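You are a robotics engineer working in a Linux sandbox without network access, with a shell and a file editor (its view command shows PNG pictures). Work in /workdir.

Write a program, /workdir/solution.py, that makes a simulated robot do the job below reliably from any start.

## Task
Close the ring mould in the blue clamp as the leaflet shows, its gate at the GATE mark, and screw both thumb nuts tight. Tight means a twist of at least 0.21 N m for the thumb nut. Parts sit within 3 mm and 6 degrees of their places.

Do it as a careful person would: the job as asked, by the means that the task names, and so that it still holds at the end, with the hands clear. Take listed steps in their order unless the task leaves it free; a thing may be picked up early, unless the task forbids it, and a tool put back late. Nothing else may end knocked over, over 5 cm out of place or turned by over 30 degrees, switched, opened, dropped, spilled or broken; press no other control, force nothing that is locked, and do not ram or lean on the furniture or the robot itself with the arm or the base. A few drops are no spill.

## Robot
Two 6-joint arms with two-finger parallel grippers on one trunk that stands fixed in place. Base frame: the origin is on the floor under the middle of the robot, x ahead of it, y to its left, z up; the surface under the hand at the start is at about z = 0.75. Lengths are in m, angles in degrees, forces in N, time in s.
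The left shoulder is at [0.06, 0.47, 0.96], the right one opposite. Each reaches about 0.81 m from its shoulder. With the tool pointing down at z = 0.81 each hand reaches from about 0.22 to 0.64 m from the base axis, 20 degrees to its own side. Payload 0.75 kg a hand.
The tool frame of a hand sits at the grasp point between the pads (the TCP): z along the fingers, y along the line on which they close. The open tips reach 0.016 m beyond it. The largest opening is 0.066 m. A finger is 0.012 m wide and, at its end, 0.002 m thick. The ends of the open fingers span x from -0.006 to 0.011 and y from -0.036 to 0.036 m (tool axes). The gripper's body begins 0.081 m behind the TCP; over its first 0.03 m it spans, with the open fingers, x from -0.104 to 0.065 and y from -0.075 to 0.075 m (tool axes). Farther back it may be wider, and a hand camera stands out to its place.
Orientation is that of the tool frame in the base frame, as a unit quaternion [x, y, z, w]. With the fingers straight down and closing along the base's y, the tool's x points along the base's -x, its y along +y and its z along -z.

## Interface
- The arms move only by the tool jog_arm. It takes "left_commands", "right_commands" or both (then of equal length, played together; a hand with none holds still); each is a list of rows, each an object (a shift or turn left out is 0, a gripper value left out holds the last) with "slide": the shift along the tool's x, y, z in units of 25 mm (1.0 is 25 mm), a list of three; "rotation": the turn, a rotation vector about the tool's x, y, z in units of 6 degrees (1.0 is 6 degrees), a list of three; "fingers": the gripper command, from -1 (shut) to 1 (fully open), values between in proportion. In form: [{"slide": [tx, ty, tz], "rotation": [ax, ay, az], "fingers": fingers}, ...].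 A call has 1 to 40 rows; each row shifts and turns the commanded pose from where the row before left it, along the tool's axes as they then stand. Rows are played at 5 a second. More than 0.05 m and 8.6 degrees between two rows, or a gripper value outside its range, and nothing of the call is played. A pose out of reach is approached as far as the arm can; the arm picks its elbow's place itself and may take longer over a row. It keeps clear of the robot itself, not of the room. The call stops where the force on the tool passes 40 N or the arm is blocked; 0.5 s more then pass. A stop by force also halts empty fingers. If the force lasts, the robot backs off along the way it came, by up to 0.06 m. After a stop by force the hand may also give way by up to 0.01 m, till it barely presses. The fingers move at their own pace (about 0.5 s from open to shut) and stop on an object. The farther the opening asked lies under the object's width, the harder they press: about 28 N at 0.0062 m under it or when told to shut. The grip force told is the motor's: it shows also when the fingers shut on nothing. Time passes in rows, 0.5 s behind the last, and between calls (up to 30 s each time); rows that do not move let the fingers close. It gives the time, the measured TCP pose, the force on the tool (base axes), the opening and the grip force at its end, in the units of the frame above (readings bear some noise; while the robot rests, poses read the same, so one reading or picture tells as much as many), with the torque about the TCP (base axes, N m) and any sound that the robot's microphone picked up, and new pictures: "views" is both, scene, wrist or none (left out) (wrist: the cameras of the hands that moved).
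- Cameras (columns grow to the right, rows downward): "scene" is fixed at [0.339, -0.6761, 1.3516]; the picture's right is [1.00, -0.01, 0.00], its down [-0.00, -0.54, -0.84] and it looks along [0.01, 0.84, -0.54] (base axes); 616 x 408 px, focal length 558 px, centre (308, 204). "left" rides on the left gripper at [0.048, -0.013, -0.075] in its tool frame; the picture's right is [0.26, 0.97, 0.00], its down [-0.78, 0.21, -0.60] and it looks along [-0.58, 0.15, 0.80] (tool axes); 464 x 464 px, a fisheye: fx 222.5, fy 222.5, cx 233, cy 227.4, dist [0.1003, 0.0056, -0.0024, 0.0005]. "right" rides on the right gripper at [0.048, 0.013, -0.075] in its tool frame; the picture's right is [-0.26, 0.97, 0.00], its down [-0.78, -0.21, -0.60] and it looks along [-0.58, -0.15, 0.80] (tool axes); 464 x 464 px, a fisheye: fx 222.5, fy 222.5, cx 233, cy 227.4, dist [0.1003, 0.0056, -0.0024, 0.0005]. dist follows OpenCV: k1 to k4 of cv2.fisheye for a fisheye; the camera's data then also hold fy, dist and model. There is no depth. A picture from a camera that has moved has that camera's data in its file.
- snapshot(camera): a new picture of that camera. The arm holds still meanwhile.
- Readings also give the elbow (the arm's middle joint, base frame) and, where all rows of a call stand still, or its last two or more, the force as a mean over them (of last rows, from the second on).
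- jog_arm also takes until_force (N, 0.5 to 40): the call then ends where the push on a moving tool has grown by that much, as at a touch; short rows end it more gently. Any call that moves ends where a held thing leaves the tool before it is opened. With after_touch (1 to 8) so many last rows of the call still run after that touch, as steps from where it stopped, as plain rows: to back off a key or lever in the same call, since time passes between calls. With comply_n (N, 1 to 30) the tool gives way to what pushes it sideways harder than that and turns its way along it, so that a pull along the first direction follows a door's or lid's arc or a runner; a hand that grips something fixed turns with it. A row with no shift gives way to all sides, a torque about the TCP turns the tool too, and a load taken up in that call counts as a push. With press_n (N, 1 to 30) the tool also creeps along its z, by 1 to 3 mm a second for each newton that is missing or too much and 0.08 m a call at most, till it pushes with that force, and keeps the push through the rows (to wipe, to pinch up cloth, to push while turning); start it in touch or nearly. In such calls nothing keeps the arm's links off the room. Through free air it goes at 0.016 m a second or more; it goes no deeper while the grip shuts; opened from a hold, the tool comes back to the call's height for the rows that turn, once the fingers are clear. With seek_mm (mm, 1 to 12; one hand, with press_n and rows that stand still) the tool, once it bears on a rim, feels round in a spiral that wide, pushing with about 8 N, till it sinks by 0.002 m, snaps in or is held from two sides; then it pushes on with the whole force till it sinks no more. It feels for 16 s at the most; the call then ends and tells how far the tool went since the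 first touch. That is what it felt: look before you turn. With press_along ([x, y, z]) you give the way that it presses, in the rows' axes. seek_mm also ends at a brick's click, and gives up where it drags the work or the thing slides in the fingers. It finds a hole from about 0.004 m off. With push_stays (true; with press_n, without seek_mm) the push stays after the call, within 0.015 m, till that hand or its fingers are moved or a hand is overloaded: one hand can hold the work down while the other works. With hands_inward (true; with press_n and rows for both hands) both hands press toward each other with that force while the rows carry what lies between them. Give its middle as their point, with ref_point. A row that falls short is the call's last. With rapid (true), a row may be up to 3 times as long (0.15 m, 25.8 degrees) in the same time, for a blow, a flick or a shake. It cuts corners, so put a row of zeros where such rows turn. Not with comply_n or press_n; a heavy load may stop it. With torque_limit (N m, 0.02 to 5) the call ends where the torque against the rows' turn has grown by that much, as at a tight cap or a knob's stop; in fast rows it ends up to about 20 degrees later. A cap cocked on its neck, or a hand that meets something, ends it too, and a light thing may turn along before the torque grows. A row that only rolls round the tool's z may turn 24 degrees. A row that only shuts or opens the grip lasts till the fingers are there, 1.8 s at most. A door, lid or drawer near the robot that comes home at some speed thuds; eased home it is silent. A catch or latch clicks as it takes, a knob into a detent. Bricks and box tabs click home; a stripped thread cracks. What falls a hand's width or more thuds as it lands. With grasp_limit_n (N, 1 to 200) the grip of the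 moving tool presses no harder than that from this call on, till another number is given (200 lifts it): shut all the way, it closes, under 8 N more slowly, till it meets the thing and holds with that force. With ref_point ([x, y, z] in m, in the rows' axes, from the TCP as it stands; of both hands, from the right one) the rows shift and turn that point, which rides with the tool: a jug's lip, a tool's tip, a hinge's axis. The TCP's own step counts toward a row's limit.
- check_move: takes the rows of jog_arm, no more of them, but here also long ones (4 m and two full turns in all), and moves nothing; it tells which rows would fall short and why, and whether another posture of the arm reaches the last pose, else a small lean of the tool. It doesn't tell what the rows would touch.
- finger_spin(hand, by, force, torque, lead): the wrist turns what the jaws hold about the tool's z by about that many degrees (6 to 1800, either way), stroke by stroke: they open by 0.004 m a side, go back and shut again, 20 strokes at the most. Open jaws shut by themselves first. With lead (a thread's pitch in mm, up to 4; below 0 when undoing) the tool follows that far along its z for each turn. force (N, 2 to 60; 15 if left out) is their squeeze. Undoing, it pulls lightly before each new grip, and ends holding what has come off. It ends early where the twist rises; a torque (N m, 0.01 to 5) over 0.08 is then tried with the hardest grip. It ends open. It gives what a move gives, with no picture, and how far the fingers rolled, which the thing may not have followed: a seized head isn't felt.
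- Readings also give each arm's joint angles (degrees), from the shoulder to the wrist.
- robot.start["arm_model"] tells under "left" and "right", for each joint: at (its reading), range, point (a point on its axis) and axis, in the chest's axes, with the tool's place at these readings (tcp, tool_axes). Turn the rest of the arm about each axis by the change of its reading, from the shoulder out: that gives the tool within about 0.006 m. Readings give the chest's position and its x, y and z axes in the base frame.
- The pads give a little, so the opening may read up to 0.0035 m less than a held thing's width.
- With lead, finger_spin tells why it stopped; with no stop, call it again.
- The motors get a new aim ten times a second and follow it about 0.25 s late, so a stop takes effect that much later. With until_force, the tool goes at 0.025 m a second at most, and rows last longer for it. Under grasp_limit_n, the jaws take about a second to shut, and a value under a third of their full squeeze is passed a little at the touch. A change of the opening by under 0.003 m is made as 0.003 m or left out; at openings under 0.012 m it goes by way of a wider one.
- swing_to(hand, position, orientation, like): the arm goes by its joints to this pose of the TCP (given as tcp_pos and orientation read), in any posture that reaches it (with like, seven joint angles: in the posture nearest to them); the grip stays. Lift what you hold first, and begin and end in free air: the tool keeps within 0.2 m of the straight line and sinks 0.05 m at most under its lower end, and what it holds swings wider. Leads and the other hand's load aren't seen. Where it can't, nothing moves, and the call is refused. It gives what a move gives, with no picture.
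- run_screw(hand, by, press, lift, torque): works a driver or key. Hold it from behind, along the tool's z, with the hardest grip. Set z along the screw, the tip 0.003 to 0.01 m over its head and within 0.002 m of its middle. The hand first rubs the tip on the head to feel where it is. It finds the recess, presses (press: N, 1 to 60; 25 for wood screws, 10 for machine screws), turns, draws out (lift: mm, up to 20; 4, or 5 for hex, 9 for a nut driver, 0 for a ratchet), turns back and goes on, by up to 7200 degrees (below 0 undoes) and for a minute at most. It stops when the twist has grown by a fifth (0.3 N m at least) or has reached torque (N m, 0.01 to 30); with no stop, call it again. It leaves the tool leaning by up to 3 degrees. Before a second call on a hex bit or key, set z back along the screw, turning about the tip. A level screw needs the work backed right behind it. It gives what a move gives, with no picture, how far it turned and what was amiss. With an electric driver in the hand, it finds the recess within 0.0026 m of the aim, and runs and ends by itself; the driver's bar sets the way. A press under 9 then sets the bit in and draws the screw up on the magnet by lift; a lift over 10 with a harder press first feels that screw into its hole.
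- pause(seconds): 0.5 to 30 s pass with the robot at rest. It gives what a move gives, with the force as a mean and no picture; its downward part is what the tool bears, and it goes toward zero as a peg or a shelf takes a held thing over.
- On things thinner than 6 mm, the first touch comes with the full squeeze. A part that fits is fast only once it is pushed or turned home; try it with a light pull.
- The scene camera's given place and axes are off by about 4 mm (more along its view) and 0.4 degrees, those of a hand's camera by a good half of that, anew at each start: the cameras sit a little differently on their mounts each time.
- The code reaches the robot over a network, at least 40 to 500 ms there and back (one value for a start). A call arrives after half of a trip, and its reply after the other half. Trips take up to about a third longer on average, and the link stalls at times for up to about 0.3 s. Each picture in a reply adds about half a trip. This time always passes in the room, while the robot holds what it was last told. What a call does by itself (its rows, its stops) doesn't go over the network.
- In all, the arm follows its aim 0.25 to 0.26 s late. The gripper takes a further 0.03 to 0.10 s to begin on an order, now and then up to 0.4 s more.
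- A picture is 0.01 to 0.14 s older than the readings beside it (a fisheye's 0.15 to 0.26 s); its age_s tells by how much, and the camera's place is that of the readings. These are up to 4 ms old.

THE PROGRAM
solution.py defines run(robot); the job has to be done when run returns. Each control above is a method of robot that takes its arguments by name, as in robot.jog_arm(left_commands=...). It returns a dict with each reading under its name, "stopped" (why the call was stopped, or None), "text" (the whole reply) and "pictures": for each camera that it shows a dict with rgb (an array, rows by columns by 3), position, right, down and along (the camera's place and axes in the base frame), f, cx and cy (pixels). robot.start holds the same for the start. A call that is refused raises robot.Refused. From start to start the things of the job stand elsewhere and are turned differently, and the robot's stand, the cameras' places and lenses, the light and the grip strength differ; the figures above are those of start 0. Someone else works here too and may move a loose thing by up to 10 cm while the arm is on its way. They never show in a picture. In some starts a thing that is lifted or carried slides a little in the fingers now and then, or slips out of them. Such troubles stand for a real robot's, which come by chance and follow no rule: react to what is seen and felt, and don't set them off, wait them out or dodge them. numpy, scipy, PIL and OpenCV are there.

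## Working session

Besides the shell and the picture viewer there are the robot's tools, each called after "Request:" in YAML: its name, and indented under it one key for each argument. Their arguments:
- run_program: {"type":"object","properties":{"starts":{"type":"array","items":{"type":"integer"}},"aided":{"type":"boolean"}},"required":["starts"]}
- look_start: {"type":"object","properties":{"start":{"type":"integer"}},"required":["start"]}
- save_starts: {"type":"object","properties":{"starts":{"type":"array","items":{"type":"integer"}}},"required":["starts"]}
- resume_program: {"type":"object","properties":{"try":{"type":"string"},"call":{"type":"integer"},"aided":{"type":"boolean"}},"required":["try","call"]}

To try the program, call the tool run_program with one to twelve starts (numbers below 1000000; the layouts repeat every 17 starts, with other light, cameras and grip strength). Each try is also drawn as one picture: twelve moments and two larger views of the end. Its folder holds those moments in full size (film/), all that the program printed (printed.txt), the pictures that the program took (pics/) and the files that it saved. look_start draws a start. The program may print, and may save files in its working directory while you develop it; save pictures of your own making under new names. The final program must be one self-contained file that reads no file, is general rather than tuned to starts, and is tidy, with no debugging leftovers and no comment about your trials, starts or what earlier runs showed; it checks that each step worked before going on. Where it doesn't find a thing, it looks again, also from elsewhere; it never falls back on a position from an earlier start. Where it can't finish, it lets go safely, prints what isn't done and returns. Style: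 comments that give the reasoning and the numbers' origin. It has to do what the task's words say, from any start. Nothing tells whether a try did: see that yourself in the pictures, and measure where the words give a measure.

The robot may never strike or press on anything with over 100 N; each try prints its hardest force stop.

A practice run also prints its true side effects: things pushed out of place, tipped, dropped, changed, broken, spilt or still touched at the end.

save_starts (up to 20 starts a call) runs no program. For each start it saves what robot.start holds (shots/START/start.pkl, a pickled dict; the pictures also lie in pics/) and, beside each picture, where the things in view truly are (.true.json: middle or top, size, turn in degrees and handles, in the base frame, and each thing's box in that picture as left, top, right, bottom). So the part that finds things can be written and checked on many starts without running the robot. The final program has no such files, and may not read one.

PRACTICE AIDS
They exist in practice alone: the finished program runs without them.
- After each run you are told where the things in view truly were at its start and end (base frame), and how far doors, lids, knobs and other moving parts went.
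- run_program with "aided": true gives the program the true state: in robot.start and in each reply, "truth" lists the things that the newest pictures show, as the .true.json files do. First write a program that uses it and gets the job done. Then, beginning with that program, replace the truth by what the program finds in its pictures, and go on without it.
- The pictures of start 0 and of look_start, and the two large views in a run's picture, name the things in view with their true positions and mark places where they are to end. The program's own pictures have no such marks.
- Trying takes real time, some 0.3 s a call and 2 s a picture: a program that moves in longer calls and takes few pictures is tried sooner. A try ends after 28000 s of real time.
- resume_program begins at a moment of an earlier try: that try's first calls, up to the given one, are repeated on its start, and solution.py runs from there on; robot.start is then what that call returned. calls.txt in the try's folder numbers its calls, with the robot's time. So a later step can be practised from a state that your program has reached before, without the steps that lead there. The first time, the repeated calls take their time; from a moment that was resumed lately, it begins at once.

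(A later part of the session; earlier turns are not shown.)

```bash
cd /workdir; for n in "locating pin" "brass core" "spacer"; do echo "$n"; grep -h "take $n left" runs/04[678]*/dev.log | sed 's/.*cost //' | tr -d '[]' | awk '{printf "%d %.1f %d\n",$3,$1,$6}' | sort -n -k1,1 -k2,2 | awk '{a[$1]=a[$1]" "$2"/"$3} END{for(k in a)print "  lean",k":",a[k]}'; done; cat dev/synth.py | head -50
```

```text
locating pin
  lean 0:  0.5/50 0.5/52 0.5/61 0.5/68 0.5/68 0.5/68 0.5/68 0.5/68 0.6/38 0.6/42 0.6/49 0.6/57 0.6/57 0.6/58 0.6/59 0.7/40 0.7/41 0.7/68 0.8/53 0.8/53 0.8/58 0.8/59 0.8/66 0.8/66 0.8/66 0.8/66 0.8/66 0.8/66 0.8/68 0.9/43 1.0/36 1.0/36 1.0/43 1.0/65 1.8/40 2.1/38 2.3/38 2.3/38 2.4/38 2.4/42 2.5/38
  lean 1:  0.6/39
  lean 10:  0.8/41 0.8/43 0.8/52 0.9/44 0.9/44 0.9/46 0.9/46 0.9/51 0.9/52 1.0/36 1.0/43 1.0/44 1.0/45 1.0/48 1.0/51 1.0/80 1.1/35 1.2/33 1.2/34 1.3/40 1.3/41 1.5/32 1.6/31
  lean 20:  1.5/44 1.6/41 1.6/41 1.6/45 1.6/46 1.6/48 1.7/39 1.7/40 1.8/33 1.9/32 1.9/32 1.9/32 1.9/32 2.0/31 2.0/32
  lean 30:  2.7/36 2.8/35 2.8/35 3.0/31 3.0/31 3.0/32 3.0/33 3.1/28 3.1/28
brass core
  lean 0:  1.0/45 1.0/52 1.0/61 1.0/61 1.0/64 1.0/64 1.0/65 1.1/37 1.1/37 1.1/38
  lean 1:  1.0/47
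  lean 9:  1.5/34
  lean 10:  1.2/40 1.2/40 1.4/37
  lean 20:  1.9/38 1.9/43 2.0/36 2.0/37 2.0/40 2.0/41 2.1/35 2.5/29 2.6/29 2.8/29 2.8/29
  lean 30:  3.0/42 3.0/43 3.2/31 3.3/30
spacer
  lean 0:  1.1/64 1.2/52 1.2/61 1.2/62 1.2/64 1.2/64 1.2/72 1.3/38 1.3/38 1.3/38 1.3/49 1.3/49 1.3/61 1.3/61 1.3/61
  lean 10:  1.3/42 1.3/42 1.4/43 1.4/57 1.5/39 1.6/37 1.6/40 1.7/37 1.8/37 1.8/40 2.0/37 2.1/41 2.2/32 2.2/41 2.2/41 2.2/44 2.4/36 2.4/38 2.4/45 2.5/32 2.5/42 2.6/41 2.9/41 3.2/33 3.3/43 3.5/43 3.8/33
  lean 20:  2.4/34 2.5/32 2.7/31 2.8/29 2.8/30 2.8/36 2.9/31 3.0/29 3.0/36 3.1/27 3.1/38 3.4/26 3.6/26 4.3/41 4.6/41
  lean 30:  3.2/40 3.3/42 3.6/32 3.6/32 3.8/46
"""planner over made-up layouts like the real ones"""
import sys,time;sys.path.insert(0,'/workdir/dev')
from rp import *
from lay import layouts
from multiprocessing import Pool
LAY=layouts()
os.makedirs('/tmp/rp',exist_ok=True);os.chdir('/tmp/rp');g=source();globals().update({k:v for k,v in g.items() if not k.startswith('__')})
def make(seed):
    rng=np.random.default_rng(seed);U=rng.uniform
    class R:pass
    R.start=pickle.load(open(f'/workdir/shots/0/start.pkl','rb'));job=Moulder(R);P=job.parts
    while True:
        sh=LAY[int(rng.integers(17))]['shift'];at=lambda x,y,yaw,z=0:frame([x+sh[0],y+sh[1],TABLE+z],Z*yaw*DEG)
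        P.clamp.pose=at(U(.36,.52),U(.08,.18),U(-180,180));P.plate.pose=at(U(.49,.56),U(-.13,0),U(-122,-56),.012);P.board.pose=at(U(.33,.42),U(-.13,-.05),U(-120,-56))
        for h in P.pink,P.yellow:h.pose=at(U(.27,.54),U(.02,.37),U(-180,180))
        big=[P.clamp,P.plate,P.board,P.pink,P.yellow]
        if P.clamp.pose[0,3]<.545 and all(a.solids[0].outside(carry(inv(a.pose)@b.pose,b.footprint)).min()>.03 for a in big for b in big if a is not b) and min(carry(a.pose,a.footprint)[:,0].min() for a in big)>.235+sh[0]:break
    for p,(x,y,z) in zip([*P.nuts,*P.spacers,*P.pins,P.core],[(30,42,12),(-30,42,12),(30,-3,12),(-30,-3,12),(0,-45,6),(-40,-45,6),(40,-42,12)]):
        p.pose=P.board.pose@frame(np.array([x,y,z])*MM);p.base=P.board
    for p in job.everything:p.floor=p.pose[2,3]
    rest=Part('rest',[Box(82,60,0,12)]);rest.pose=raised(P.plate.pose,-.012)
    def clutter(centre,part):
        s=(grid(0.3,4*MM)+[*centre,TABLE]).reshape(-1,3);bare=(s[:,0]>.225+sh[0])&(s[:,0]<.63+sh[0])&(s[:,1]<.44+sh[1])&(norm(s[:,:2]-centre,axis=1)<.27)
        for o in job.around(part)+[rest]:
            if o.floor<TABLE+.013 and not o.rests_on(part):bare&=o.solids[0].outside(carry(inv(o.pose),s))>.004
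        return cKDTree(s[~bare])
    job.clutter=clutter;return job,rng,sh
def one(seed):
    job,rng,sh=make(seed);P=job.parts;L=job.left;out=[f'{seed:3d}'];t0=time.time()
    def draw():
        for _ in range(4):
            if overreach(L,P.clamp.pose)<0:break
            pull=plan_pull(L,P.clamp,job.clutter(P.clamp.pose[:2,3]+[-.04,.03],P.clamp),job.around())
            if pull is None:break
            for k in range(10):job.shift(P.clamp,pulled(P.clamp.pose,pull.stud,pull.direction*pull.length/10))
            out.append(f'p{pull.length/MM:.0f}')
        out.append(f'over{overreach(L,P.clamp.pose)/MM:.0f}')
    def take(plan,part):
        out.append(f'{plan.arm.side[0]}{plan.cost:.0f}');part.pose=plan.goal;part.base=None;part.floor=part.pose[2,3]
    job.take=take;job.set_down=lambda *a:None;draw()
    seq=[(P.pink,(0,0,14)),(P.pins[0],(-14,-25,21)),(P.pins[1],(14,-25,21)),(P.core,(0,12,21)),(P.yellow,(0,0,30)),(P.plate,(0,0,46)),(P.spacers[0],(-55,0,54)),(P.spacers[1],(55,0,54)),(P.nuts[0],(-55,0,71.5)),(P.nuts[1],(55,0,71.5))]
    victim=seq[rng.integers(10)][0]
    for part,seat in seq:
        if part is P.plate:draw()
        if part is victim and part is not P.plate:
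            taken=job.clutter(part.pose[:2,3],part)
            for k in range(50):
                q=frame(ring(36)[rng.integers(36)]*rng.uniform(.06,.1))@part.pose;q[2,3]=TABLE
                if taken.query(carry(q,part.footprint))[0].min()>.012:part.pose,part.floor,part.base=q,TABLE,None;out.append('mv');break
        out.append('|');goal=P.clamp.pose@frame(np.array(seat)*MM)
```

```bash
cd /workdir; wc -l dev/src/*; cat dev/src/60_job.py
```

```text
  184 dev/src/10_geometry.py
  115 dev/src/20_parts.py
  294 dev/src/30_vision.py
  196 dev/src/40_arm.py
  192 dev/src/50_plan.py
  543 dev/src/60_job.py
  221 dev/src/70_steps.py
 1745 total


# ---------------------------------------------------------------- the job

# Doubt in a pose before it is fitted to a picture, as standard deviations along and about x, y, z (mm, degrees).
RESTING = 3, 3, 0.6, 0.3, 0.3, 4  # a thing that lies flat
FREE = 10, 10, 10, 5, 5, 5  # the same, seen by a hand that isn't calibrated yet
STANDING = 3, 3, 0.1, 0.1, 0.1, 1  # a pin in a thing that has just been measured
LEANING = 5, 5, 6, 10, 10, 4  # a part that has fallen
SEATED = 0.6, 0.6, 0.5, 0.3, 0.3, 1  # a part that sits in the clamp
PLACED = 2, 2, 1, 2, 2, 3  # a part that has just been put in, and is to be checked
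HELD = 2, 0.4, 2, 1, 3, 1  # in the tool's axes: the pads fix it sideways; along them it can slide and pivot
# Slides in the fingers (mm along the tool's x and z) to start fits from, which catch within about 2 mm.
SLIDES = (list(itertools.product((0, -2.5, 2.5), (0, 2.5))),
          list(itertools.product(range(-9, 10, 2), range(-6, 10, 3))))
PIVOTS = -30, -15, 15, 30  # degrees; the same for the core, which turns easily between the pads
# Offsets (mm, along and across the pads) to try when a part doesn't enter; its chamfer catches within 1.2 mm.
NUDGES = ((0, 0), (0, 0), (1.4, 0), (-1.4, 0), (0, 1.3), (0, -1.3),
          (1.4, 1.3), (-1.4, -1.3), (1.4, -1.3), (-1.4, 1.3), (3, 0), (-3, 0))
DROP = 3.5 * MM  # where the fingers would touch down first, a part may be let go from so high
EASY = 4  # the cost of a move that leans the hand by about 35 degrees
# Roll, outward lean and sideways lean (degrees) and opening (mm) for the pictures that calibrate a hand.
STATIONS = (0, -18, 0, 66), (80, 10, 15, 40), (0, 35, 0, 14), (-80, 20, -15, 66), (-140, 0, 10, 26)
FARTHEST = 0.68  # x beyond which neither arm reaches; the leaflet stands there
CLOSE, AFAR = 0.21, 0.34  # from the camera to what it looks at
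TOUR = (0.4, 0.2), (0.52, -0.07), (0.53, 0.25), (0.35, -0.08)  # pictures of these spots cover all that the arms reach


class Job:
    """The two arms, what is known of the things, and the skills to find, take and put them."""

    def __init__(self, robot):
        self.robot = robot
        self.left, self.right = Arm(robot, "left"), Arm(robot, "right")
        self.parts = make_parts()
        self.everything = [part for entry in vars(self.parts).values()
                           for part in (entry if isinstance(entry, list) else [entry])]
        self.no_good = []  # places where a part couldn't be set down

    def around(self, *but):
        """The things whose places are known."""
        return [part for part in self.everything if part.pose is not None and part not in but]

    # ---- moving about

    def park(self, arm):
        """Back to the arm's own side, clear of the other arm and of the table."""
        self.travel(arm, frame([0.3, 0.75 * arm.shoulder[1], TABLE + 0.2]) @ DOWN)

    def travel(self, arm, tool):
        """Up, across over whatever stands near the way, and down to the pose."""
        other = self.right if arm is self.left else self.left
        if apart(other.tool, tool) < 0.3 and abs(other.tool[1, 3]) < 0.3:
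            self.park(other)
        way = [arm.forward(q) for q in np.linspace(arm.joints, arm.joints_for(tool), 12) + arm.offset]
        span = max(0.07, arm.held.radius + 0.03 if arm.held else 0)
        top = TABLE
        for part in self.around(arm.held):
            points = carry(part.pose, np.vstack(part.clouds))
            near = cKDTree([carry(pose, TIPS)[:2] for pose in way]).query(points[:, :2])[0] < span
            top = points[near, 2].max(initial=top)
        lowest = carry(arm.grip, np.vstack(arm.held.clouds)) if arm.held else TIPS[None]
        up, down = (max(0, top + 22 * MM - carry(pose, lowest)[:, 2].min()) for pose in (arm.tool, tool))
        if up:
            arm.line(self.within_reach(arm, raised(arm.tool, up)))
        arm.swing(self.within_reach(arm, raised(tool, down)))
        if down:
            arm.line(tool)

    @staticmethod
    def within_reach(arm, tool):
        """The pose, drawn toward the shoulder if the arm would be overstretched there."""
        inward = (arm.shoulder - tool[:3, 3]) * [1, 1, 0]
        for share in np.arange(0, 0.2, 0.005):
            if arm.joints_for(frame(share * inward) @ tool)[2] > LOWEST[2]:
                break
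        return frame(share * inward) @ tool

    # ---- calibrating

    def calibrate(self, arm, anchor):
        """Find the camera's true mount from the fingers, then the joints' offsets from views of `anchor`."""
        shots = []
        for *angles, opening in STATIONS:
            self.travel(arm, viewpoint(arm, carry(anchor.pose, anchor.height * Z), 0.22, *angles))
            arm.fingers(opening * MM)
            shots.append((arm.look(), arm.joints))
        sights = [(View(view.picture, np.eye(4), arm.mount, view.opening), finger_edges(view.opening))
                  for view, _ in shots]
        fingers = fit(sights, np.eye(4), arm.mount, (3, 3, 6, 0.3, 0.3, 0.3), (), (20, 12, 8, 5, 3, 2, 2))
        if fingers.match < 0.5:
            raise Trouble(f"the {arm.side} camera doesn't show its fingers where they should be")
        arm.mount = inv(fingers.pose) @ arm.mount
        sightings = {}
        for second, (number, (view, joints)) in itertools.product((False, True), enumerate(shots)):
            # The second round starts from the first one's result, and so can't slip onto a wrong edge.
            view.tool = arm.forward(joints + arm.offset)
            view.set_mount(arm.mount)
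            pose = anchor.pose
            if not second:
                pose = search(view, anchor, TABLE, pose[:2, 3], 0.06, yaw_of(pose))[0][1]
            found = best_fit(view, anchor, [pose], FREE, ())
            if found.match > 0.6 and found.share > 0.5:
                spread = inv(found.information + np.eye(6)) + np.diag(np.repeat([0.15 * MM, 0.05 * DEG], 3) ** 2)
                sightings[number] = joints, inv(view.tool) @ found.pose, inv(np.linalg.cholesky(spread))
                misfit = self.solve_offsets(arm, anchor, sightings.values())
        if len(sightings) < 4 or misfit > 3:
            raise Trouble(f"the {arm.side} hand's views of the {anchor.name} don't agree")
        arm.calibrated = True
        arm.read(arm.reply)

    @staticmethod
    def solve_offsets(arm, anchor, sightings):
        """The offsets that make all sightings show one flat pose; gives their misfit in standard deviations."""
        def misfits(values):
            pose = frame([*values[6:8], TABLE], Z * values[8])
            gaps = [(weight, inv(pose) @ arm.forward(joints + values[:6]) @ seen) for joints, seen, weight in sightings]
            # The arm's joints are off by about a degree, the wrist's by several.
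            prior = values[:6] / (np.array([0.3, 1, 1, 4, 4, 4]) * DEG)
            return np.concatenate([weight @ np.r_[gap[:3, 3], rotvec(gap)] for weight, gap in gaps] + [prior])

        solution = least_squares(misfits, np.r_[arm.offset, anchor.pose[:2, 3], yaw_of(anchor.pose)], loss="soft_l1")
        arm.offset, anchor.pose = solution.x[:6], frame([*solution.x[6:8], TABLE], Z * solution.x[8])
        return np.sqrt(np.mean(solution.fun ** 2))

    def tie_arms(self, part):
        """Turn both arms' frames about their waists until they agree on where the part is."""
        arms, seen = (self.left, self.right), []
        for arm in arms:
            self.travel(arm, viewpoint(arm, part.pose[:3, 3], CLOSE))
            if not self.confirm(arm.look(), part, 0.05):
                raise Trouble(f"the {arm.side} hand doesn't see the {part.name}")
            seen.append(part.pose)

        def turns(angles):
            return [frame(arm.shoulder) @ turn(Z, angle) @ frame(-arm.shoulder) for arm, angle in zip(arms, angles)]

        angles = least_squares(lambda angles: np.subtract(*(turns(angles) @ np.array(seen)))[:2, 3], [0, 0]).x
        if abs(angles).max() > 5 * DEG:
            raise Trouble(f"the two hands don't agree on the {part.name}")
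        for arm, angle in zip(arms, angles):
            arm.offset[0] += angle
            arm.read(arm.reply)
        self.parts.clamp.pose = turns(angles)[0] @ self.parts.clamp.pose
        part.pose = turns(angles)[0] @ seen[0]

    # ---- looking at things

    def survey(self, again):
        parts = self.parts
        for part in self.everything:
            part.pose = part.base = None
        self.park(self.right)
        for arm, anchor in (self.left, parts.clamp), (self.right, parts.board):
            self.find([anchor], only=self.left)
            self.calibrate(arm, anchor)
        self.tie_arms(parts.board)
        self.find([parts.core, *parts.nuts, *parts.spacers, *parts.pins, parts.plate], parts.board.pose)
        self.find([parts.pink, parts.yellow])

    def find(self, missing, near=None, only=None):
        """Look for things: about the pose `near`, then all over the table, then again from other sides.

        What is made out from afar or in part is only believed after a close look.
        """
        places = ([] if near is None else [(near[:2, 3], CLOSE)]) + [(xy, AFAR) for xy in TOUR]
        looks = [(*place, roll, True) for roll in (0, 60, -60) for place in places]
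        while missing and looks:
            centre, distance, roll, planned = looks.pop(0)
            target = np.r_[centre, TABLE + 0.02]
            arm = only or self.nearer(target)
            self.travel(arm, viewpoint(arm, target, distance, roll))
            view = arm.look()
            for part in list(missing):
                seen = self.spot(view, part, centre, 0.7 * distance, RESTING if arm.calibrated else FREE)
                if seen and seen.sure:
                    missing.remove(part)
                    part = seen.part
                    if part.pose is None:
                        part.pose = seen.pose
                    self.shift(part, min(likenesses(part, seen.pose), key=lambda pose: norm(pose - part.pose)))
                    part.floor, part.base = seen.floor, seen.base
                    if part.fell:
                        self.confirm(view, part)
                elif seen and planned:
                    looks.insert(0, (seen.pose[:2, 3], CLOSE, roll, False))
        if missing:
            raise Trouble("not found: " + ", ".join(part.name for part in missing))

    def look_again(self, part):
        """Go and see where a resting thing is now."""
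        arm = self.left if part is self.parts.clamp else self.nearer(part.pose[:3, 3])
        self.travel(arm, viewpoint(arm, part.pose[:3, 3], CLOSE))
        if not self.confirm(arm.look(), part, 0.04):
            self.find([part], part.pose)

    def nearer(self, point):
        return min(self.left, self.right, key=lambda arm: norm(arm.shoulder - point))

    def spot(self, view, part, centre, radius, doubt):
        """The best sighting of a part within `radius` of `centre` in a picture, or None."""
        def rank(seen):  # the end of a lying pin may pass for a standing one, but not the other way round
            return seen.likeness * (seen.score if not part.mirrors else 1 if seen.part.round else 1.4)

        forms = [part, part.toppled] if part.fell and part.toppled else [part]
        sightings = [seen for form in forms for seen in self.sightings(view, form, centre, radius, doubt)]
        return max(sightings, default=None, key=rank)

    def sightings(self, view, part, centre, radius, doubt):
        # A load takes over half of a part's likeness away, a camera that is off by 6 degrees a third.
        loaded = any(other.rests_on(part) for other in self.around()) and part is not self.parts.board
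        allowance = 2.5 if loaded else 1.5 if doubt is FREE else 1
        small = part.radius < 0.02
        for floor in {round(floor, 3) for base in [None] + self.around() for floor in self.floors(part, base)}:
            for likeness, guess in search(view, part, floor, centre, radius, count=20 if small else 3):
                likeness, base = likeness * allowance, self.under(part, guess)
                if (likeness < 0.45 or guess[0, 3] > FARTHEST or small and self.explained(view, part, guess)
                        or all(abs(floor - allowed) > 2 * MM for allowed in self.floors(part, base))):
                    continue
                # Beyond the table's edge, the screws in the robot's stand look like small parts.
                if small and not base and view.bare(carry(guess, ring(24) * (part.radius + 14 * MM))).mean() < 0.6:
                    continue
                seen = best_fit(view, part, [guess], doubt, self.around())
                seen.part, seen.floor, seen.base, seen.likeness = part, floor, base, likeness
                seen.pose, marked = read_mark(view, part, seen.pose)
                # Look-alikes of the small parts (lettering, holes, drawings) have a likeness of up to 0.65.
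                seen.sure = (marked and likeness > (0.66 if small else 0.55) and seen.share > 0.7
                             and norm((view.eye - seen.pose)[:3, 3]) < 1.3 * CLOSE)
                if part.mirrors or seen.match > 0.6 and seen.score > 0.45:
                    yield seen

    def explained(self, view, part, pose):
        """Whether another round thing (a stud, a peg, a twin) is in the line of sight to the part's upper face."""
        eye = view.eye[:3, 3]
        beyond = eye + 1.5 * (carry(pose, part.height * Z)[None] - eye)
        return any(solid.hides(carry(inv(other.pose), eye), carry(inv(other.pose), beyond), 2 * MM, 2 * MM)[0]
                   for other in self.around(part) for solid in other.solids if isinstance(solid, Rod))

    def under(self, part, pose):
        """The highest known thing at this place, None for the table."""
        there = [other for other in self.around(part)
                 if not other.rests_on(part) and other.solids[0].outside(carry(inv(other.pose), pose[:3, 3])) < 0]
        return max(there, key=lambda other: other.floor + other.height, default=None)

    def floors(self, part, base):
        """The heights at which a part that is looked for can stand on `base`."""
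        if base is None:
            return [TABLE, TABLE + REST_HEIGHT] if part is self.parts.plate else [TABLE]
        if part in self.parts.pins and base is self.parts.board:
            return [TABLE + 6 * MM]  # in its holes
        return [base.floor + base.height] if not base.round and part.radius < base.radius else []

    def confirm(self, view, part, radius=0.018, doubt=RESTING):
        """Look for a resting part where it is believed to be, and correct its pose."""
        ground, floor = np.eye(4), part.floor
        if part.mirrors and part.base:  # a pin's end tells its height too roughly
            ground, floor, doubt = part.base.pose, floor - part.base.floor, STANDING
        flat = level(inv(ground) @ part.pose)
        flat[2, 3] = floor
        found = locate(view, part, ground @ flat, radius, doubt, self.around())
        if part.fell and not part.round:
            guesses = [part.pose] + [raised(flat, 6 * MM) @ turn(axis, 12 * DEG) for axis in (X, -X, Y / 2, -Y / 2)]
            leaning = best_fit(view, part, guesses, LEANING, self.around())
            better = leaning.score > (found.score if found else 0.6)
            if better and leaning.match > 0.8 and tilt_of(leaning.pose) > 3 * DEG:
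                found = leaning
        if found:
            self.shift(part, found.pose)
        return bool(found)

    def see_clamp(self, view):
        """Correct the clamp's pose, unless what is held hides all but a few centimetres of its outline."""
        clamp = self.parts.clamp
        if not self.confirm(view, clamp) and outline(view, clamp, clamp.pose, self.around()).silhouette.sum() > 30:
            raise Trouble("the clamp isn't where it was seen")

    def shift(self, part, pose):
        """Give a part a new pose, and take along what rests on it."""
        for other in self.around():
            if other.base is part:
                self.shift(other, pose @ inv(part.pose) @ other.pose)
        part.pose = pose

    def feel_grip(self, arm, view):
        """Measure how the held part sits in the fingers; tell whether it could be made out there."""
        part = arm.held
        if part.mirrors:
            return True  # a held pin's edges are too faint; where it stood when it was grasped tells more
        # The halves are of rubber and get narrower in the grip.
        squash = np.diag([min(1, (arm.opening + PAD_GIVE) / part.width) if part.turns == 1 else 1, 1, 1, 1])
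        pivots = [frame(TIPS) @ turn(Y, angle * DEG) @ frame(-TIPS) for angle in PIVOTS if part is self.parts.core]
        for slides in SLIDES:
            changes = [frame([x * MM, 0, z * MM]) for x, z in slides] + pivots
            guesses = [arm.tool @ change @ arm.grip @ squash for change in changes]
            found = best_fit(view, part, guesses, HELD, self.around(), arm.tool @ frame(TIPS))
            if found.match > 0.65 and found.score > 0.4:
                part.pose = found.pose @ inv(squash)
                arm.grip = inv(arm.tool) @ part.pose
                return True
        return False

    def clutter(self, centre, part):
        """A search tree of the spots on the table about `centre` that aren't seen to be bare, leaving out `part`."""
        spots = (grid(0.3, 4 * MM) + [*centre, TABLE]).reshape(-1, 3)
        bare = np.zeros(len(spots), bool)
        arm = self.right if self.left.held else self.left
        for roll in 0, 50:  # each picture shows what the fingers hide in the other
            self.travel(arm, viewpoint(arm, np.r_[centre, TABLE], AFAR, roll))
            view = arm.look()
            bare |= view.bare(spots)
            for other in self.around():
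                if other is part or other.rests_on(part):
                    bare |= other.hides(other.pose, view.eye[:3, 3], spots, 7 * MM, 7 * MM)
        for other in self.around(part):
            if other.floor < TABLE + 0.013:
                bare &= other.solids[0].outside(carry(inv(other.pose), spots)) > 0
        return cKDTree(spots[~bare])

    def free_places(self, part):
        """Poses on the bare table with room for the part, as (cost, pose): the handiest, and a spread of the rest."""
        taken = self.clutter((0.36, 0.04), part)
        places = [frame([x, y, TABLE], Z * yaw)
                  for x in np.arange(0.26, 0.56, 0.015) for y in np.arange(-0.13, 0.24, 0.015)
                  for yaw in ([0] if part.round else np.arange(0, 360 / part.turns, 15) * DEG)]
        rated = []
        for pose in places:
            room = taken.query(carry(pose, part.footprint))[0].min()
            if room > 9 * MM and all(apart(pose, other) > 0.04 for other in self.no_good):
                reach = max(norm(arm.shoulder - pose[:3, 3]) for arm in (self.left, self.right))
                rated.append(((reach - min(room, 0.04)) / 0.1 + 0.5 * (room < 16 * MM), pose))
        rated.sort(key=lambda entry: entry[0])
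        ranks = np.unique(np.geomspace(1, len(rated), 60).astype(int) - 1) if rated else []
        return [(rated[rank][0] - rated[0][0], rated[rank][1]) for rank in ranks]

    # ---- taking and putting

    def take(self, plan, part):
        arm = plan.arm
        part.pose = plan.source
        hold = inv(part.pose) @ plan.tool
        self.travel(arm, raised(plan.tool, 0.05))
        arm.fingers(part.opening)
        for height, radius in (part.height + 6 * MM, 0.018), (3 * MM, 0.006):
            view = arm.look()
            if part.base:
                self.confirm(view, part.base)
            if not self.confirm(view, part, radius):
                raise Trouble(f"the {part.name} isn't where it was seen")
            tool = part.pose @ hold
            arm.settle(raised(tool, height), 1.5 * MM, 2.5 * MM)
        arm.settle(tool, 0.9 * MM, 0.9 * MM)
        arm.close_on(part.name, part.width)
        arm.held, arm.grip = part, squeezed(inv(arm.tool) @ part.pose, part)
        arm.hold, part.base, part.fell = inv(arm.grip), None, False
        arm.line(raised(arm.tool, 0.025), step=4 * MM)

    @staticmethod
    def sink(arm, tool):
        """Go straight down, to 3 mm under the pose or until the way is blocked; gives the height left.

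        The push stays at 2 N: all fits are loose, and at twice that a part can slide up the pads.
        """
        stalls = 0
        while stalls < 2:
            left = arm.tool[2, 3] - tool[2, 3]
            if left < -2 * MM:
                break
            arm.steer(raised(tool, max(left - 3 * MM, -3 * MM)), -2 * stalls * Z)
            stalls = stalls + 1 if arm.tool[2, 3] - tool[2, 3] > left - 0.8 * MM else 0
        return arm.tool[2, 3] - tool[2, 3]

    @staticmethod
    def shake(arm, reach):
        """Rock a part that hangs on the step at the foot of a stud's thread, under a light push."""
        low, centre = raised(arm.tool, -3 * MM), frame(arm.held.pose[:3, 3])
        ways = ring(8)[[0, 4, 2, 6, 1, 5, 3, 7]] * reach  # to and fro through the middle, where it drops
        poses = [frame(way) @ centre @ turn(Z, twist * DEG) @ inv(centre) @ low for way in ways for twist in (-1, 1)]
        arm.follow([arm.joints_for(pose) for pose in poses + [low]], 0 * Z)

    def put(self, arm, base, seat, entry):
        """Lower the held part to the pose `seat` on `base`; it may first touch at `entry` above that."""
        part = arm.held
        hold = raised(inv(arm.grip), DROP)
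        cost, _, pose = best_way_to_put(arm, part, hold, [(0, base.pose @ seat)], self.around(part))
        if cost == np.inf:
            raise Trouble(f"the {part.name} can't be put in as it is held")
        seat = inv(base.pose) @ pose
        self.travel(arm, raised(pose @ inv(arm.grip), entry + 0.02))
        self.aim_at(arm, base, seat, entry + 0.01, 1.5 * MM)
        blocked = entry
        for ahead, aside in NUDGES:
            nudged = frame((inv(base.pose) @ level(arm.tool))[:3, :2] @ [ahead * MM, aside * MM]) @ seat
            self.aim_at(arm, base, nudged, entry + 3 * MM, 0.9 * MM)
            left = self.sink(arm, base.pose @ nudged @ inv(arm.grip))
            for reach in (3, 4, 5, 6):
                if DROP < left < entry - 10 * MM:  # over the stud's tip, but not down
                    self.shake(arm, reach * MM)
                    left = self.sink(arm, base.pose @ nudged @ inv(arm.grip))
            # A pin may slide in the fingers unseen, so it has to get well under the height where it was last blocked.
            if left < (blocked - 6 * MM if part.mirrors else DROP) and self.went_in(arm):
                return
            blocked = left
            arm.line(raised(arm.tool, entry + 6 * MM - (part.pose - base.pose @ seat)[2, 3]))
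        raise Trouble(f"the {part.name} doesn't go in")

    def went_in(self, arm):
        """Whether the held part has gone in with the hand; one that is caught on an edge may pivot instead."""
        part = arm.held
        if part in self.parts.nuts:
            return self.bites(arm)
        if part not in self.parts.spacers:  # the stud keeps those straight
            self.feel_grip(arm, arm.look())
            if tilt_of(part.pose) > 10 * DEG:
                raise Trouble(f"the {part.name} has pivoted in the fingers")
        return True

    @staticmethod
    def bites(arm):
        """Give the held nut a first turn, and tell by a light pull whether the thread has caught."""
        angle = min(STROKE - arm.joints[5], 130 * DEG)
        arm.orbit(frame(arm.held.pose[:3, 3]), Z, -angle, -1 * Z)
        before = arm.tool
        arm.line(raised(before, 8 * MM), 3 * MM, 0 * Z)
        # A loose nut comes up with 3 N; a caught one pulls with 9 N or more, which may tip the clamp a little.
        if (arm.tool - before)[2, 3] > 3 * MM and arm.reply[arm.side + "_ft_force"][2] > -7:
            arm.orbit(frame(arm.held.pose[:3, 3]), Z, angle, -1 * Z)
            return False
        arm.held.turned = angle
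        return True

    def aim_at(self, arm, base, seat, height, across):
        """Measure the held part and its seat in one picture, and bring it over that."""
        view = arm.look()
        if not self.feel_grip(arm, view):
            raise Trouble(f"the {arm.held.name} doesn't sit in the fingers as it was taken")
        self.see_clamp(view)
        if base is not self.parts.clamp:
            self.confirm(view, base, 0, SEATED)
        arm.settle(raised(base.pose @ seat @ inv(arm.grip), height), across)

    def let_go(self, arm):
        part = arm.held
        arm.relax()
        arm.held = None
        arm.fingers(part.width + ROOM_TO_RELEASE)
        arm.line(raised(arm.tool, part.height + 0.015), step=4 * MM)

    def set_down(self, arm, places):
        """Stand the held part on the table, at the easiest of these places."""
        part = arm.held
        # If it hangs too askew for the arm to right it, the table will; if it is held too deep, it has to drop farther.
        for drop, hold in itertools.product((DROP, 3 * DROP), (inv(arm.grip), arm.hold)):
            cost, tool, pose = best_way_to_put(arm, part, raised(hold, drop), places, self.around(part))
            if cost < np.inf:
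                break
        else:
            raise Trouble(f"there is no room to set the {part.name} down")
        self.travel(arm, raised(tool, 0.03))
        measured = not part.mirrors and self.feel_grip(arm, arm.look())
        tool = frame((pose - tool @ arm.grip)[:3, 3]) @ tool
        arm.settle(raised(tool, 0.015), 2 * MM, 2 * MM)
        self.sink(arm, tool)
        if carry(part.pose, np.vstack(part.clouds))[:, 2].min() > TABLE + drop + (1 if measured else 10) * MM:
            self.no_good.append(pose)
            raise Trouble(f"the {part.name} doesn't get down to the table")
        self.let_go(arm)
        part.pose = level(part.pose)
        part.floor = part.pose[2, 3] = TABLE

    def prepare(self, part, planner):
        """The plan that planner(pose, limit) makes for a part, which is first moved on the table if that helps."""
        plan = planner(part.pose, np.inf)
        if plan.cost > EASY:
            limit = plan.cost - 1
            places = [(cost + planner(place, limit).cost, place) for cost, place in self.free_places(part)]
            first = min((plan_move(arm, part, part.pose, places, self.around(part), limit=limit)
                         for arm in (self.right, self.left)), key=lambda plan: plan.cost)
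            if first.arm:
                self.take(first, part)
                self.set_down(first.arm, [(0, first.goal)])
                plan = planner(part.pose, np.inf)
        if not plan.arm:
            raise Trouble(f"there is no way to take the {part.name} as it has to be")
        return plan

    def fetch(self, part, goal):
        """Get the part into the left hand, held so that it can be brought to the pose `goal`."""
        def planner(source, limit):
            return plan_move(self.left, part, source, [(0, goal)], self.around(part), part in self.parts.nuts, limit)

        self.take(self.prepare(part, planner), part)

    def recover(self, part):
        """Find a part that has been lost, and stand it up if it has toppled."""
        near = None
        for form in filter(None, (part, part.toppled)):
            near = near if form.pose is None else form.pose
            form.pose = None
        part.fell |= part.round  # a small thing may also fall over as it is let go
        self.find([part], near)
        if part.pose is None:
            self.stand_up(part.toppled)
            part.pose, part.floor, part.base, part.toppled.pose = part.toppled.pose, TABLE, None, None

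    def stand_up(self, part):
        """Give a toppled part one or two quarter turns; in between, a nut stands on its rim between the open pads."""
        def planner(source, limit):
            return plan_tipping((self.left, self.right), part, source, self.around(part), limit)

        plan = self.prepare(part, planner)
        arm, part.pose = plan.arm, plan.source
        self.travel(arm, raised(part.pose @ tipping_hold(part), 0.03))
        arm.fingers(part.opening)
        if not self.confirm(arm.look(), part):
            raise Trouble(f"the {part.name} isn't where it was seen")
        part.pose = level(part.pose)
        tool = part.pose @ tipping_hold(part)
        arm.settle(raised(tool, 6 * MM), 1.5 * MM, 2 * MM)
        for number, (before, after) in enumerate(zip(part.centres, part.centres[1:])):
            if number:
                tool = arm.orbit(raised(part.pose, before), Y, np.pi / 2)
                arm.settle(tool, 1.5 * MM, 2 * MM)
            self.sink(arm, tool)
            arm.close_on(part.name, part.width)
            low = arm.tool[2, 3]
            arm.line(raised(arm.tool, 0.025), step=4 * MM)
            lift = arm.tool[2, 3] - low
            tool = raised(arm.orbit(raised(part.pose, before + lift), Y, -np.pi / 2), after - before - lift)
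            arm.check_grip(part.name, part.width)
            arm.settle(raised(tool, 8 * MM), 2 * MM, 2 * MM)
            self.sink(arm, tool)
            arm.relax()
            arm.fingers(part.opening)
        arm.line(raised(arm.tool, 0.035), step=4 * MM)


def squeezed(grip, part):
    """The pose of a part in the tool once the pads have centred it and set it square."""
    axis = np.cross(grip[:3, 2], np.cross(Y, grip[:3, 2])) if part.round else grip[:3, abs(grip[1, :2]).argmax()]
    square = frame(rotation=np.cross(axis * np.sign(axis[1]), Y))
    grip = frame(TIPS) @ square @ frame(-TIPS) @ grip
    grip[1, 3] = 0
    return grip
```

```bash
cd /workdir; cat dev/src/70_steps.py
```

```text
# ---------------------------------------------------------------- the steps

ATTEMPTS = 8
DRAG = 4, 6, 8, 11, 14  # N: the soft arm is led ahead by these forces in turn, until the clamp has followed
NUT_START, NUT_SEAT, PITCH = 71.5, 64, 1.25  # mm; a nut drops 4.5 mm over the stud's tip before the thread begins
RUN_DOWN = 1950 * DEG  # that leaves a nut 0.7 mm short of its seat
# The twist asked for (0.21 N m), the wrist's friction (up to 0.1) and a reserve; the fingers slip at about 0.55.
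TIGHT = 0.36
TWIST_RATE = 0.016 / DEG  # N m per radian, once a nut bears on its spacer


class Moulder(Job):
    most_twist = 0  # felt so far; the plate shares the load out, so the twist at one nut tells of both

    def steps(self):
        """The steps in the leaflet's order, as (name, action); an action is told whether it has been tried before.

        A part's place on its base and the height over that at which it first touches are in mm.
        """
        p = self.parts

        def installing(part, base, place, entry):
            seat = frame(np.array(place) * MM)
            return f"putting in a {part.name}", lambda again: self.install(part, base, seat, entry * MM, again)

        yield "finding the parts", self.survey
        yield "drawing the clamp nearer", self.draw_near
        yield installing(p.pink, p.clamp, (0, 0, 14), 8)
        for pin, hole in zip(p.pins, PIN_HOLES):
            yield installing(pin, p.pink, (*hole, 7), 9)
        yield installing(p.core, p.pink, (*CORE_HOLE, 7), 9)
        yield installing(p.yellow, p.pink, (0, 0, 16), 11)
        yield "drawing the clamp nearer", self.draw_near  # the halves may have been in its way
        yield installing(p.plate, p.clamp, (0, 0, 46), 30)
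        for spacer, x in zip(p.spacers, STUDS):
            yield installing(spacer, p.clamp, (x, 0, 54), 22)
        for nut, x in zip(p.nuts, STUDS):
            yield installing(nut, p.clamp, (x, 0, NUT_START), 4.5)
        yield "screwing the nuts down", self.run_down
        yield "tightening the nuts", self.tighten
        yield "seeing that both nuts are down on their spacers", self.inspect

    def persist(self, action):
        """Carry out a step; after trouble, free the hands and begin it anew."""
        for attempt in range(ATTEMPTS):
            try:
                if attempt:
                    self.free_hands()
                return action(attempt > 0)
            except (Trouble, self.robot.Refused, ValueError, cv2.error) as trouble:  # the last two: a fit broke down
                print(f"Trouble: {trouble}")
        raise Trouble(f"a step failed {ATTEMPTS} times")

    def free_hands(self):
        """Stand what a hand holds on the table, and draw back a hand that is down among the things."""
        for arm in self.left, self.right:
            arm.relax()
            if not arm.held and arm.opening < 0.05:
                arm.fingers(arm.opening + 0.01)
            rise = TABLE + LIFT - carry(arm.tool, arm.point())[2]
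            if rise > 0:
                arm.line(self.within_reach(arm, raised(arm.tool, rise)))
        for arm in self.left, self.right:
            if arm.held:
                self.set_down(arm, self.free_places(arm.held))

    def draw_near(self, again):
        """Slide the clamp by a stud until an upright hand reaches both, as far as there is room for that."""
        arm, clamp = self.left, self.parts.clamp
        if again:
            self.look_again(clamp)
        for _ in range(4):
            if overreach(arm, clamp.pose) < 0:
                return
            pull = plan_pull(arm, clamp, self.clutter(clamp.pose[:2, 3] + [-0.04, 0.03], clamp), self.around())
            if pull is None:
                return
            hold = inv(clamp.pose) @ pull.tool
            self.travel(arm, raised(pull.tool, 0.065))
            arm.fingers(STUD_OPENING)
            self.see_clamp(arm.look())
            for height in 0.06, 0.03, 0:
                arm.settle(raised(clamp.pose @ hold, height), 1.5 * MM, 2 * MM)
            arm.close_on("stud", 8 * MM)
            start = arm.tool
            for force in DRAG:
                arm.line(frame(pull.direction * pull.length) @ start, 4 * MM, force * pull.direction)
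                if (arm.tool - start)[:3, 3] @ pull.direction > pull.length - 4 * MM:
                    break
            arm.relax()
            arm.fingers(STUD_OPENING)
            for way in [(carry(arm.tool, TIPS) - carry(start, TIPS)) * [1, 1, 0] / 10] * 10:
                self.shift(clamp, pulled(clamp.pose, pull.stud, way))
            arm.line(raised(arm.tool, 0.065))
            self.look_again(clamp)

    def install(self, part, base, seat, entry, again):
        """Bring a part to the pose `seat` on `base`, which it enters from `entry` higher."""
        if again:
            self.draw_near(again)
            if self.seated(part, base, seat):
                return
            if part.base is self.parts.board:
                self.look_again(part.base)
            self.recover(part)
        self.fetch(part, base.pose @ seat)
        self.put(self.left, base, seat, entry)
        self.let_go(self.left)
        if not self.seated(part, base, seat):
            raise Trouble(f"the {part.name} isn't seen in its place")

    def seated(self, part, base, seat):
        """Whether the part is seen within 2.5 mm and 4 degrees of its place.

        Of a pin only the end is seen, so it takes two pictures to tell its height.
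        """
        arm, needed = self.left, 2 if part.mirrors else 1
        for roll in (None, 60, -60, 120)[:needed + 2]:
            if roll:
                self.travel(arm, viewpoint(arm, carry(base.pose, seat[:3, 3]), 0.16, roll, 15))
            view = arm.look()
            self.confirm(view, self.parts.clamp)
            pose = level(base.pose @ seat)
            likeness = search(view, part, pose[2, 3], pose[:2, 3], 4 * MM, yaw_of(pose), 1)[0][0]
            seen = locate(view, part, pose, 4 * MM, PLACED, self.around(part))
            needed -= bool(likeness > 0.35 and seen and norm((seen.pose - pose)[:3, 3]) < 2.5 * MM
                           and norm(rotvec(inv(pose) @ seen.pose)[:2 if part.round else 3]) < 4 * DEG)
            if not needed:
                part.pose, part.floor, part.base = pose, pose[2, 3], base
                return True
        return False

    # ---- the nuts

    def grasp_nut(self, nut, roll, point):
        """Close the upright hand on a nut on its stud, with `point` of the tool on its axis and the wrist at `roll`."""
        def pose():
            tool = frame(nut.pose[:3, 3] + 9 * MM * Z) @ DOWN
            return tool @ turn(Z, roll - arm.joints_for(tool @ frame(-point))[5]) @ frame(-point)

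        arm = self.left
        nut.pose[2, 3] = TABLE + max(NUT_SEAT, NUT_START - PITCH * nut.turned / (2 * np.pi)) * MM
        arm.fingers(nut.width + 8 * MM)
        if apart(arm.tool, pose()) < 0.01 and arm.tool[2, 3] < pose()[2, 3] + 0.01:
            arm.roll(roll - arm.aim[5])
            self.confirm(arm.look(), self.parts.clamp, 0)  # the strokes make it creep
        else:
            self.travel(arm, raised(pose(), 0.025))
            self.see_clamp(arm.look())
            arm.settle(raised(pose(), 0.012), 1.5 * MM, 2 * MM)
        arm.settle(pose(), 1 * MM, 1 * MM)
        arm.close_on(nut.name, nut.width)

    def run_down(self, again):
        """Run both nuts nearly home; one that went all the way alone would tip the plate."""
        arm = self.left
        if again:
            self.look_again(self.parts.clamp)
        for nut in self.parts.nuts:
            while nut.turned < RUN_DOWN - 20 * DEG:
                self.grasp_nut(nut, -STROKE, TIPS * Z)  # on the wrist's own axis, nothing else has to move
                nut.turned += arm.roll(min(2 * STROKE, RUN_DOWN - nut.turned))
                if arm.twist() > 0.25:
                    break

    def tighten(self, again):
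        """Turn the nuts by turns, until each has been found tight after the other one."""
        if again:
            self.look_again(self.parts.clamp)
        tight = 0
        for nut in self.parts.nuts * 12:
            tight = tight + 1 if self.wrench(nut) else 0
            if tight == 3:
                self.left.fingers(nut.width + 8 * MM)
                return
        raise Trouble("the nuts don't get tight")

    def wrench(self, nut):
        """Turn a nut by up to 100 degrees, in steps that shrink as the twist grows; tell whether it is tight."""
        arm, felt = self.left, [0]
        self.grasp_nut(nut, -50 * DEG, TIPS)  # in the middle of the pads, or a high twist squeezes it out
        while arm.joints[5] < 50 * DEG and min(felt[-2:]) < TIGHT:
            nut.turned += arm.roll(np.clip(0.6 * (TIGHT - self.most_twist) / TWIST_RATE, 2.5 * DEG, 12 * DEG), 4 * DEG)
            felt.append(arm.twist())
            self.most_twist = max(self.most_twist, felt[-1])
            arm.check_grip(nut.name, nut.width)
        arm.relax()
        nut.twist = min(felt[-2:])
        return nut.twist >= TIGHT

    def inspect(self, again):
        """A nut that had jammed higher up would feel tight too."""
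        self.free_hands()
        self.look_again(self.parts.clamp)
        for nut, x in zip(self.parts.nuts, STUDS):
            if not self.seated(nut, self.parts.clamp, frame(np.array([x, 0, NUT_SEAT]) * MM)):
                raise Trouble("a nut isn't seen on its spacer")

    def withdraw(self, again):
        self.free_hands()
        self.park(self.left)
        self.park(self.right)


def run(robot):
    job = Moulder(robot)
    steps = list(job.steps())
    try:
        while steps:
            job.persist(steps[0][1])
            del steps[0]
        twists = " and ".join(f"{nut.twist:.2f}" for nut in job.parts.nuts)
        print(f"The mould is closed; the twist at its nuts read {twists} N m.")
    except Trouble as trouble:
        print(f"Gave up, for {trouble}. Not done:", "; ".join(name for name, _ in steps))
    try:
        job.persist(job.withdraw)
    except Trouble:
        print("The hands could not be cleared.")
```

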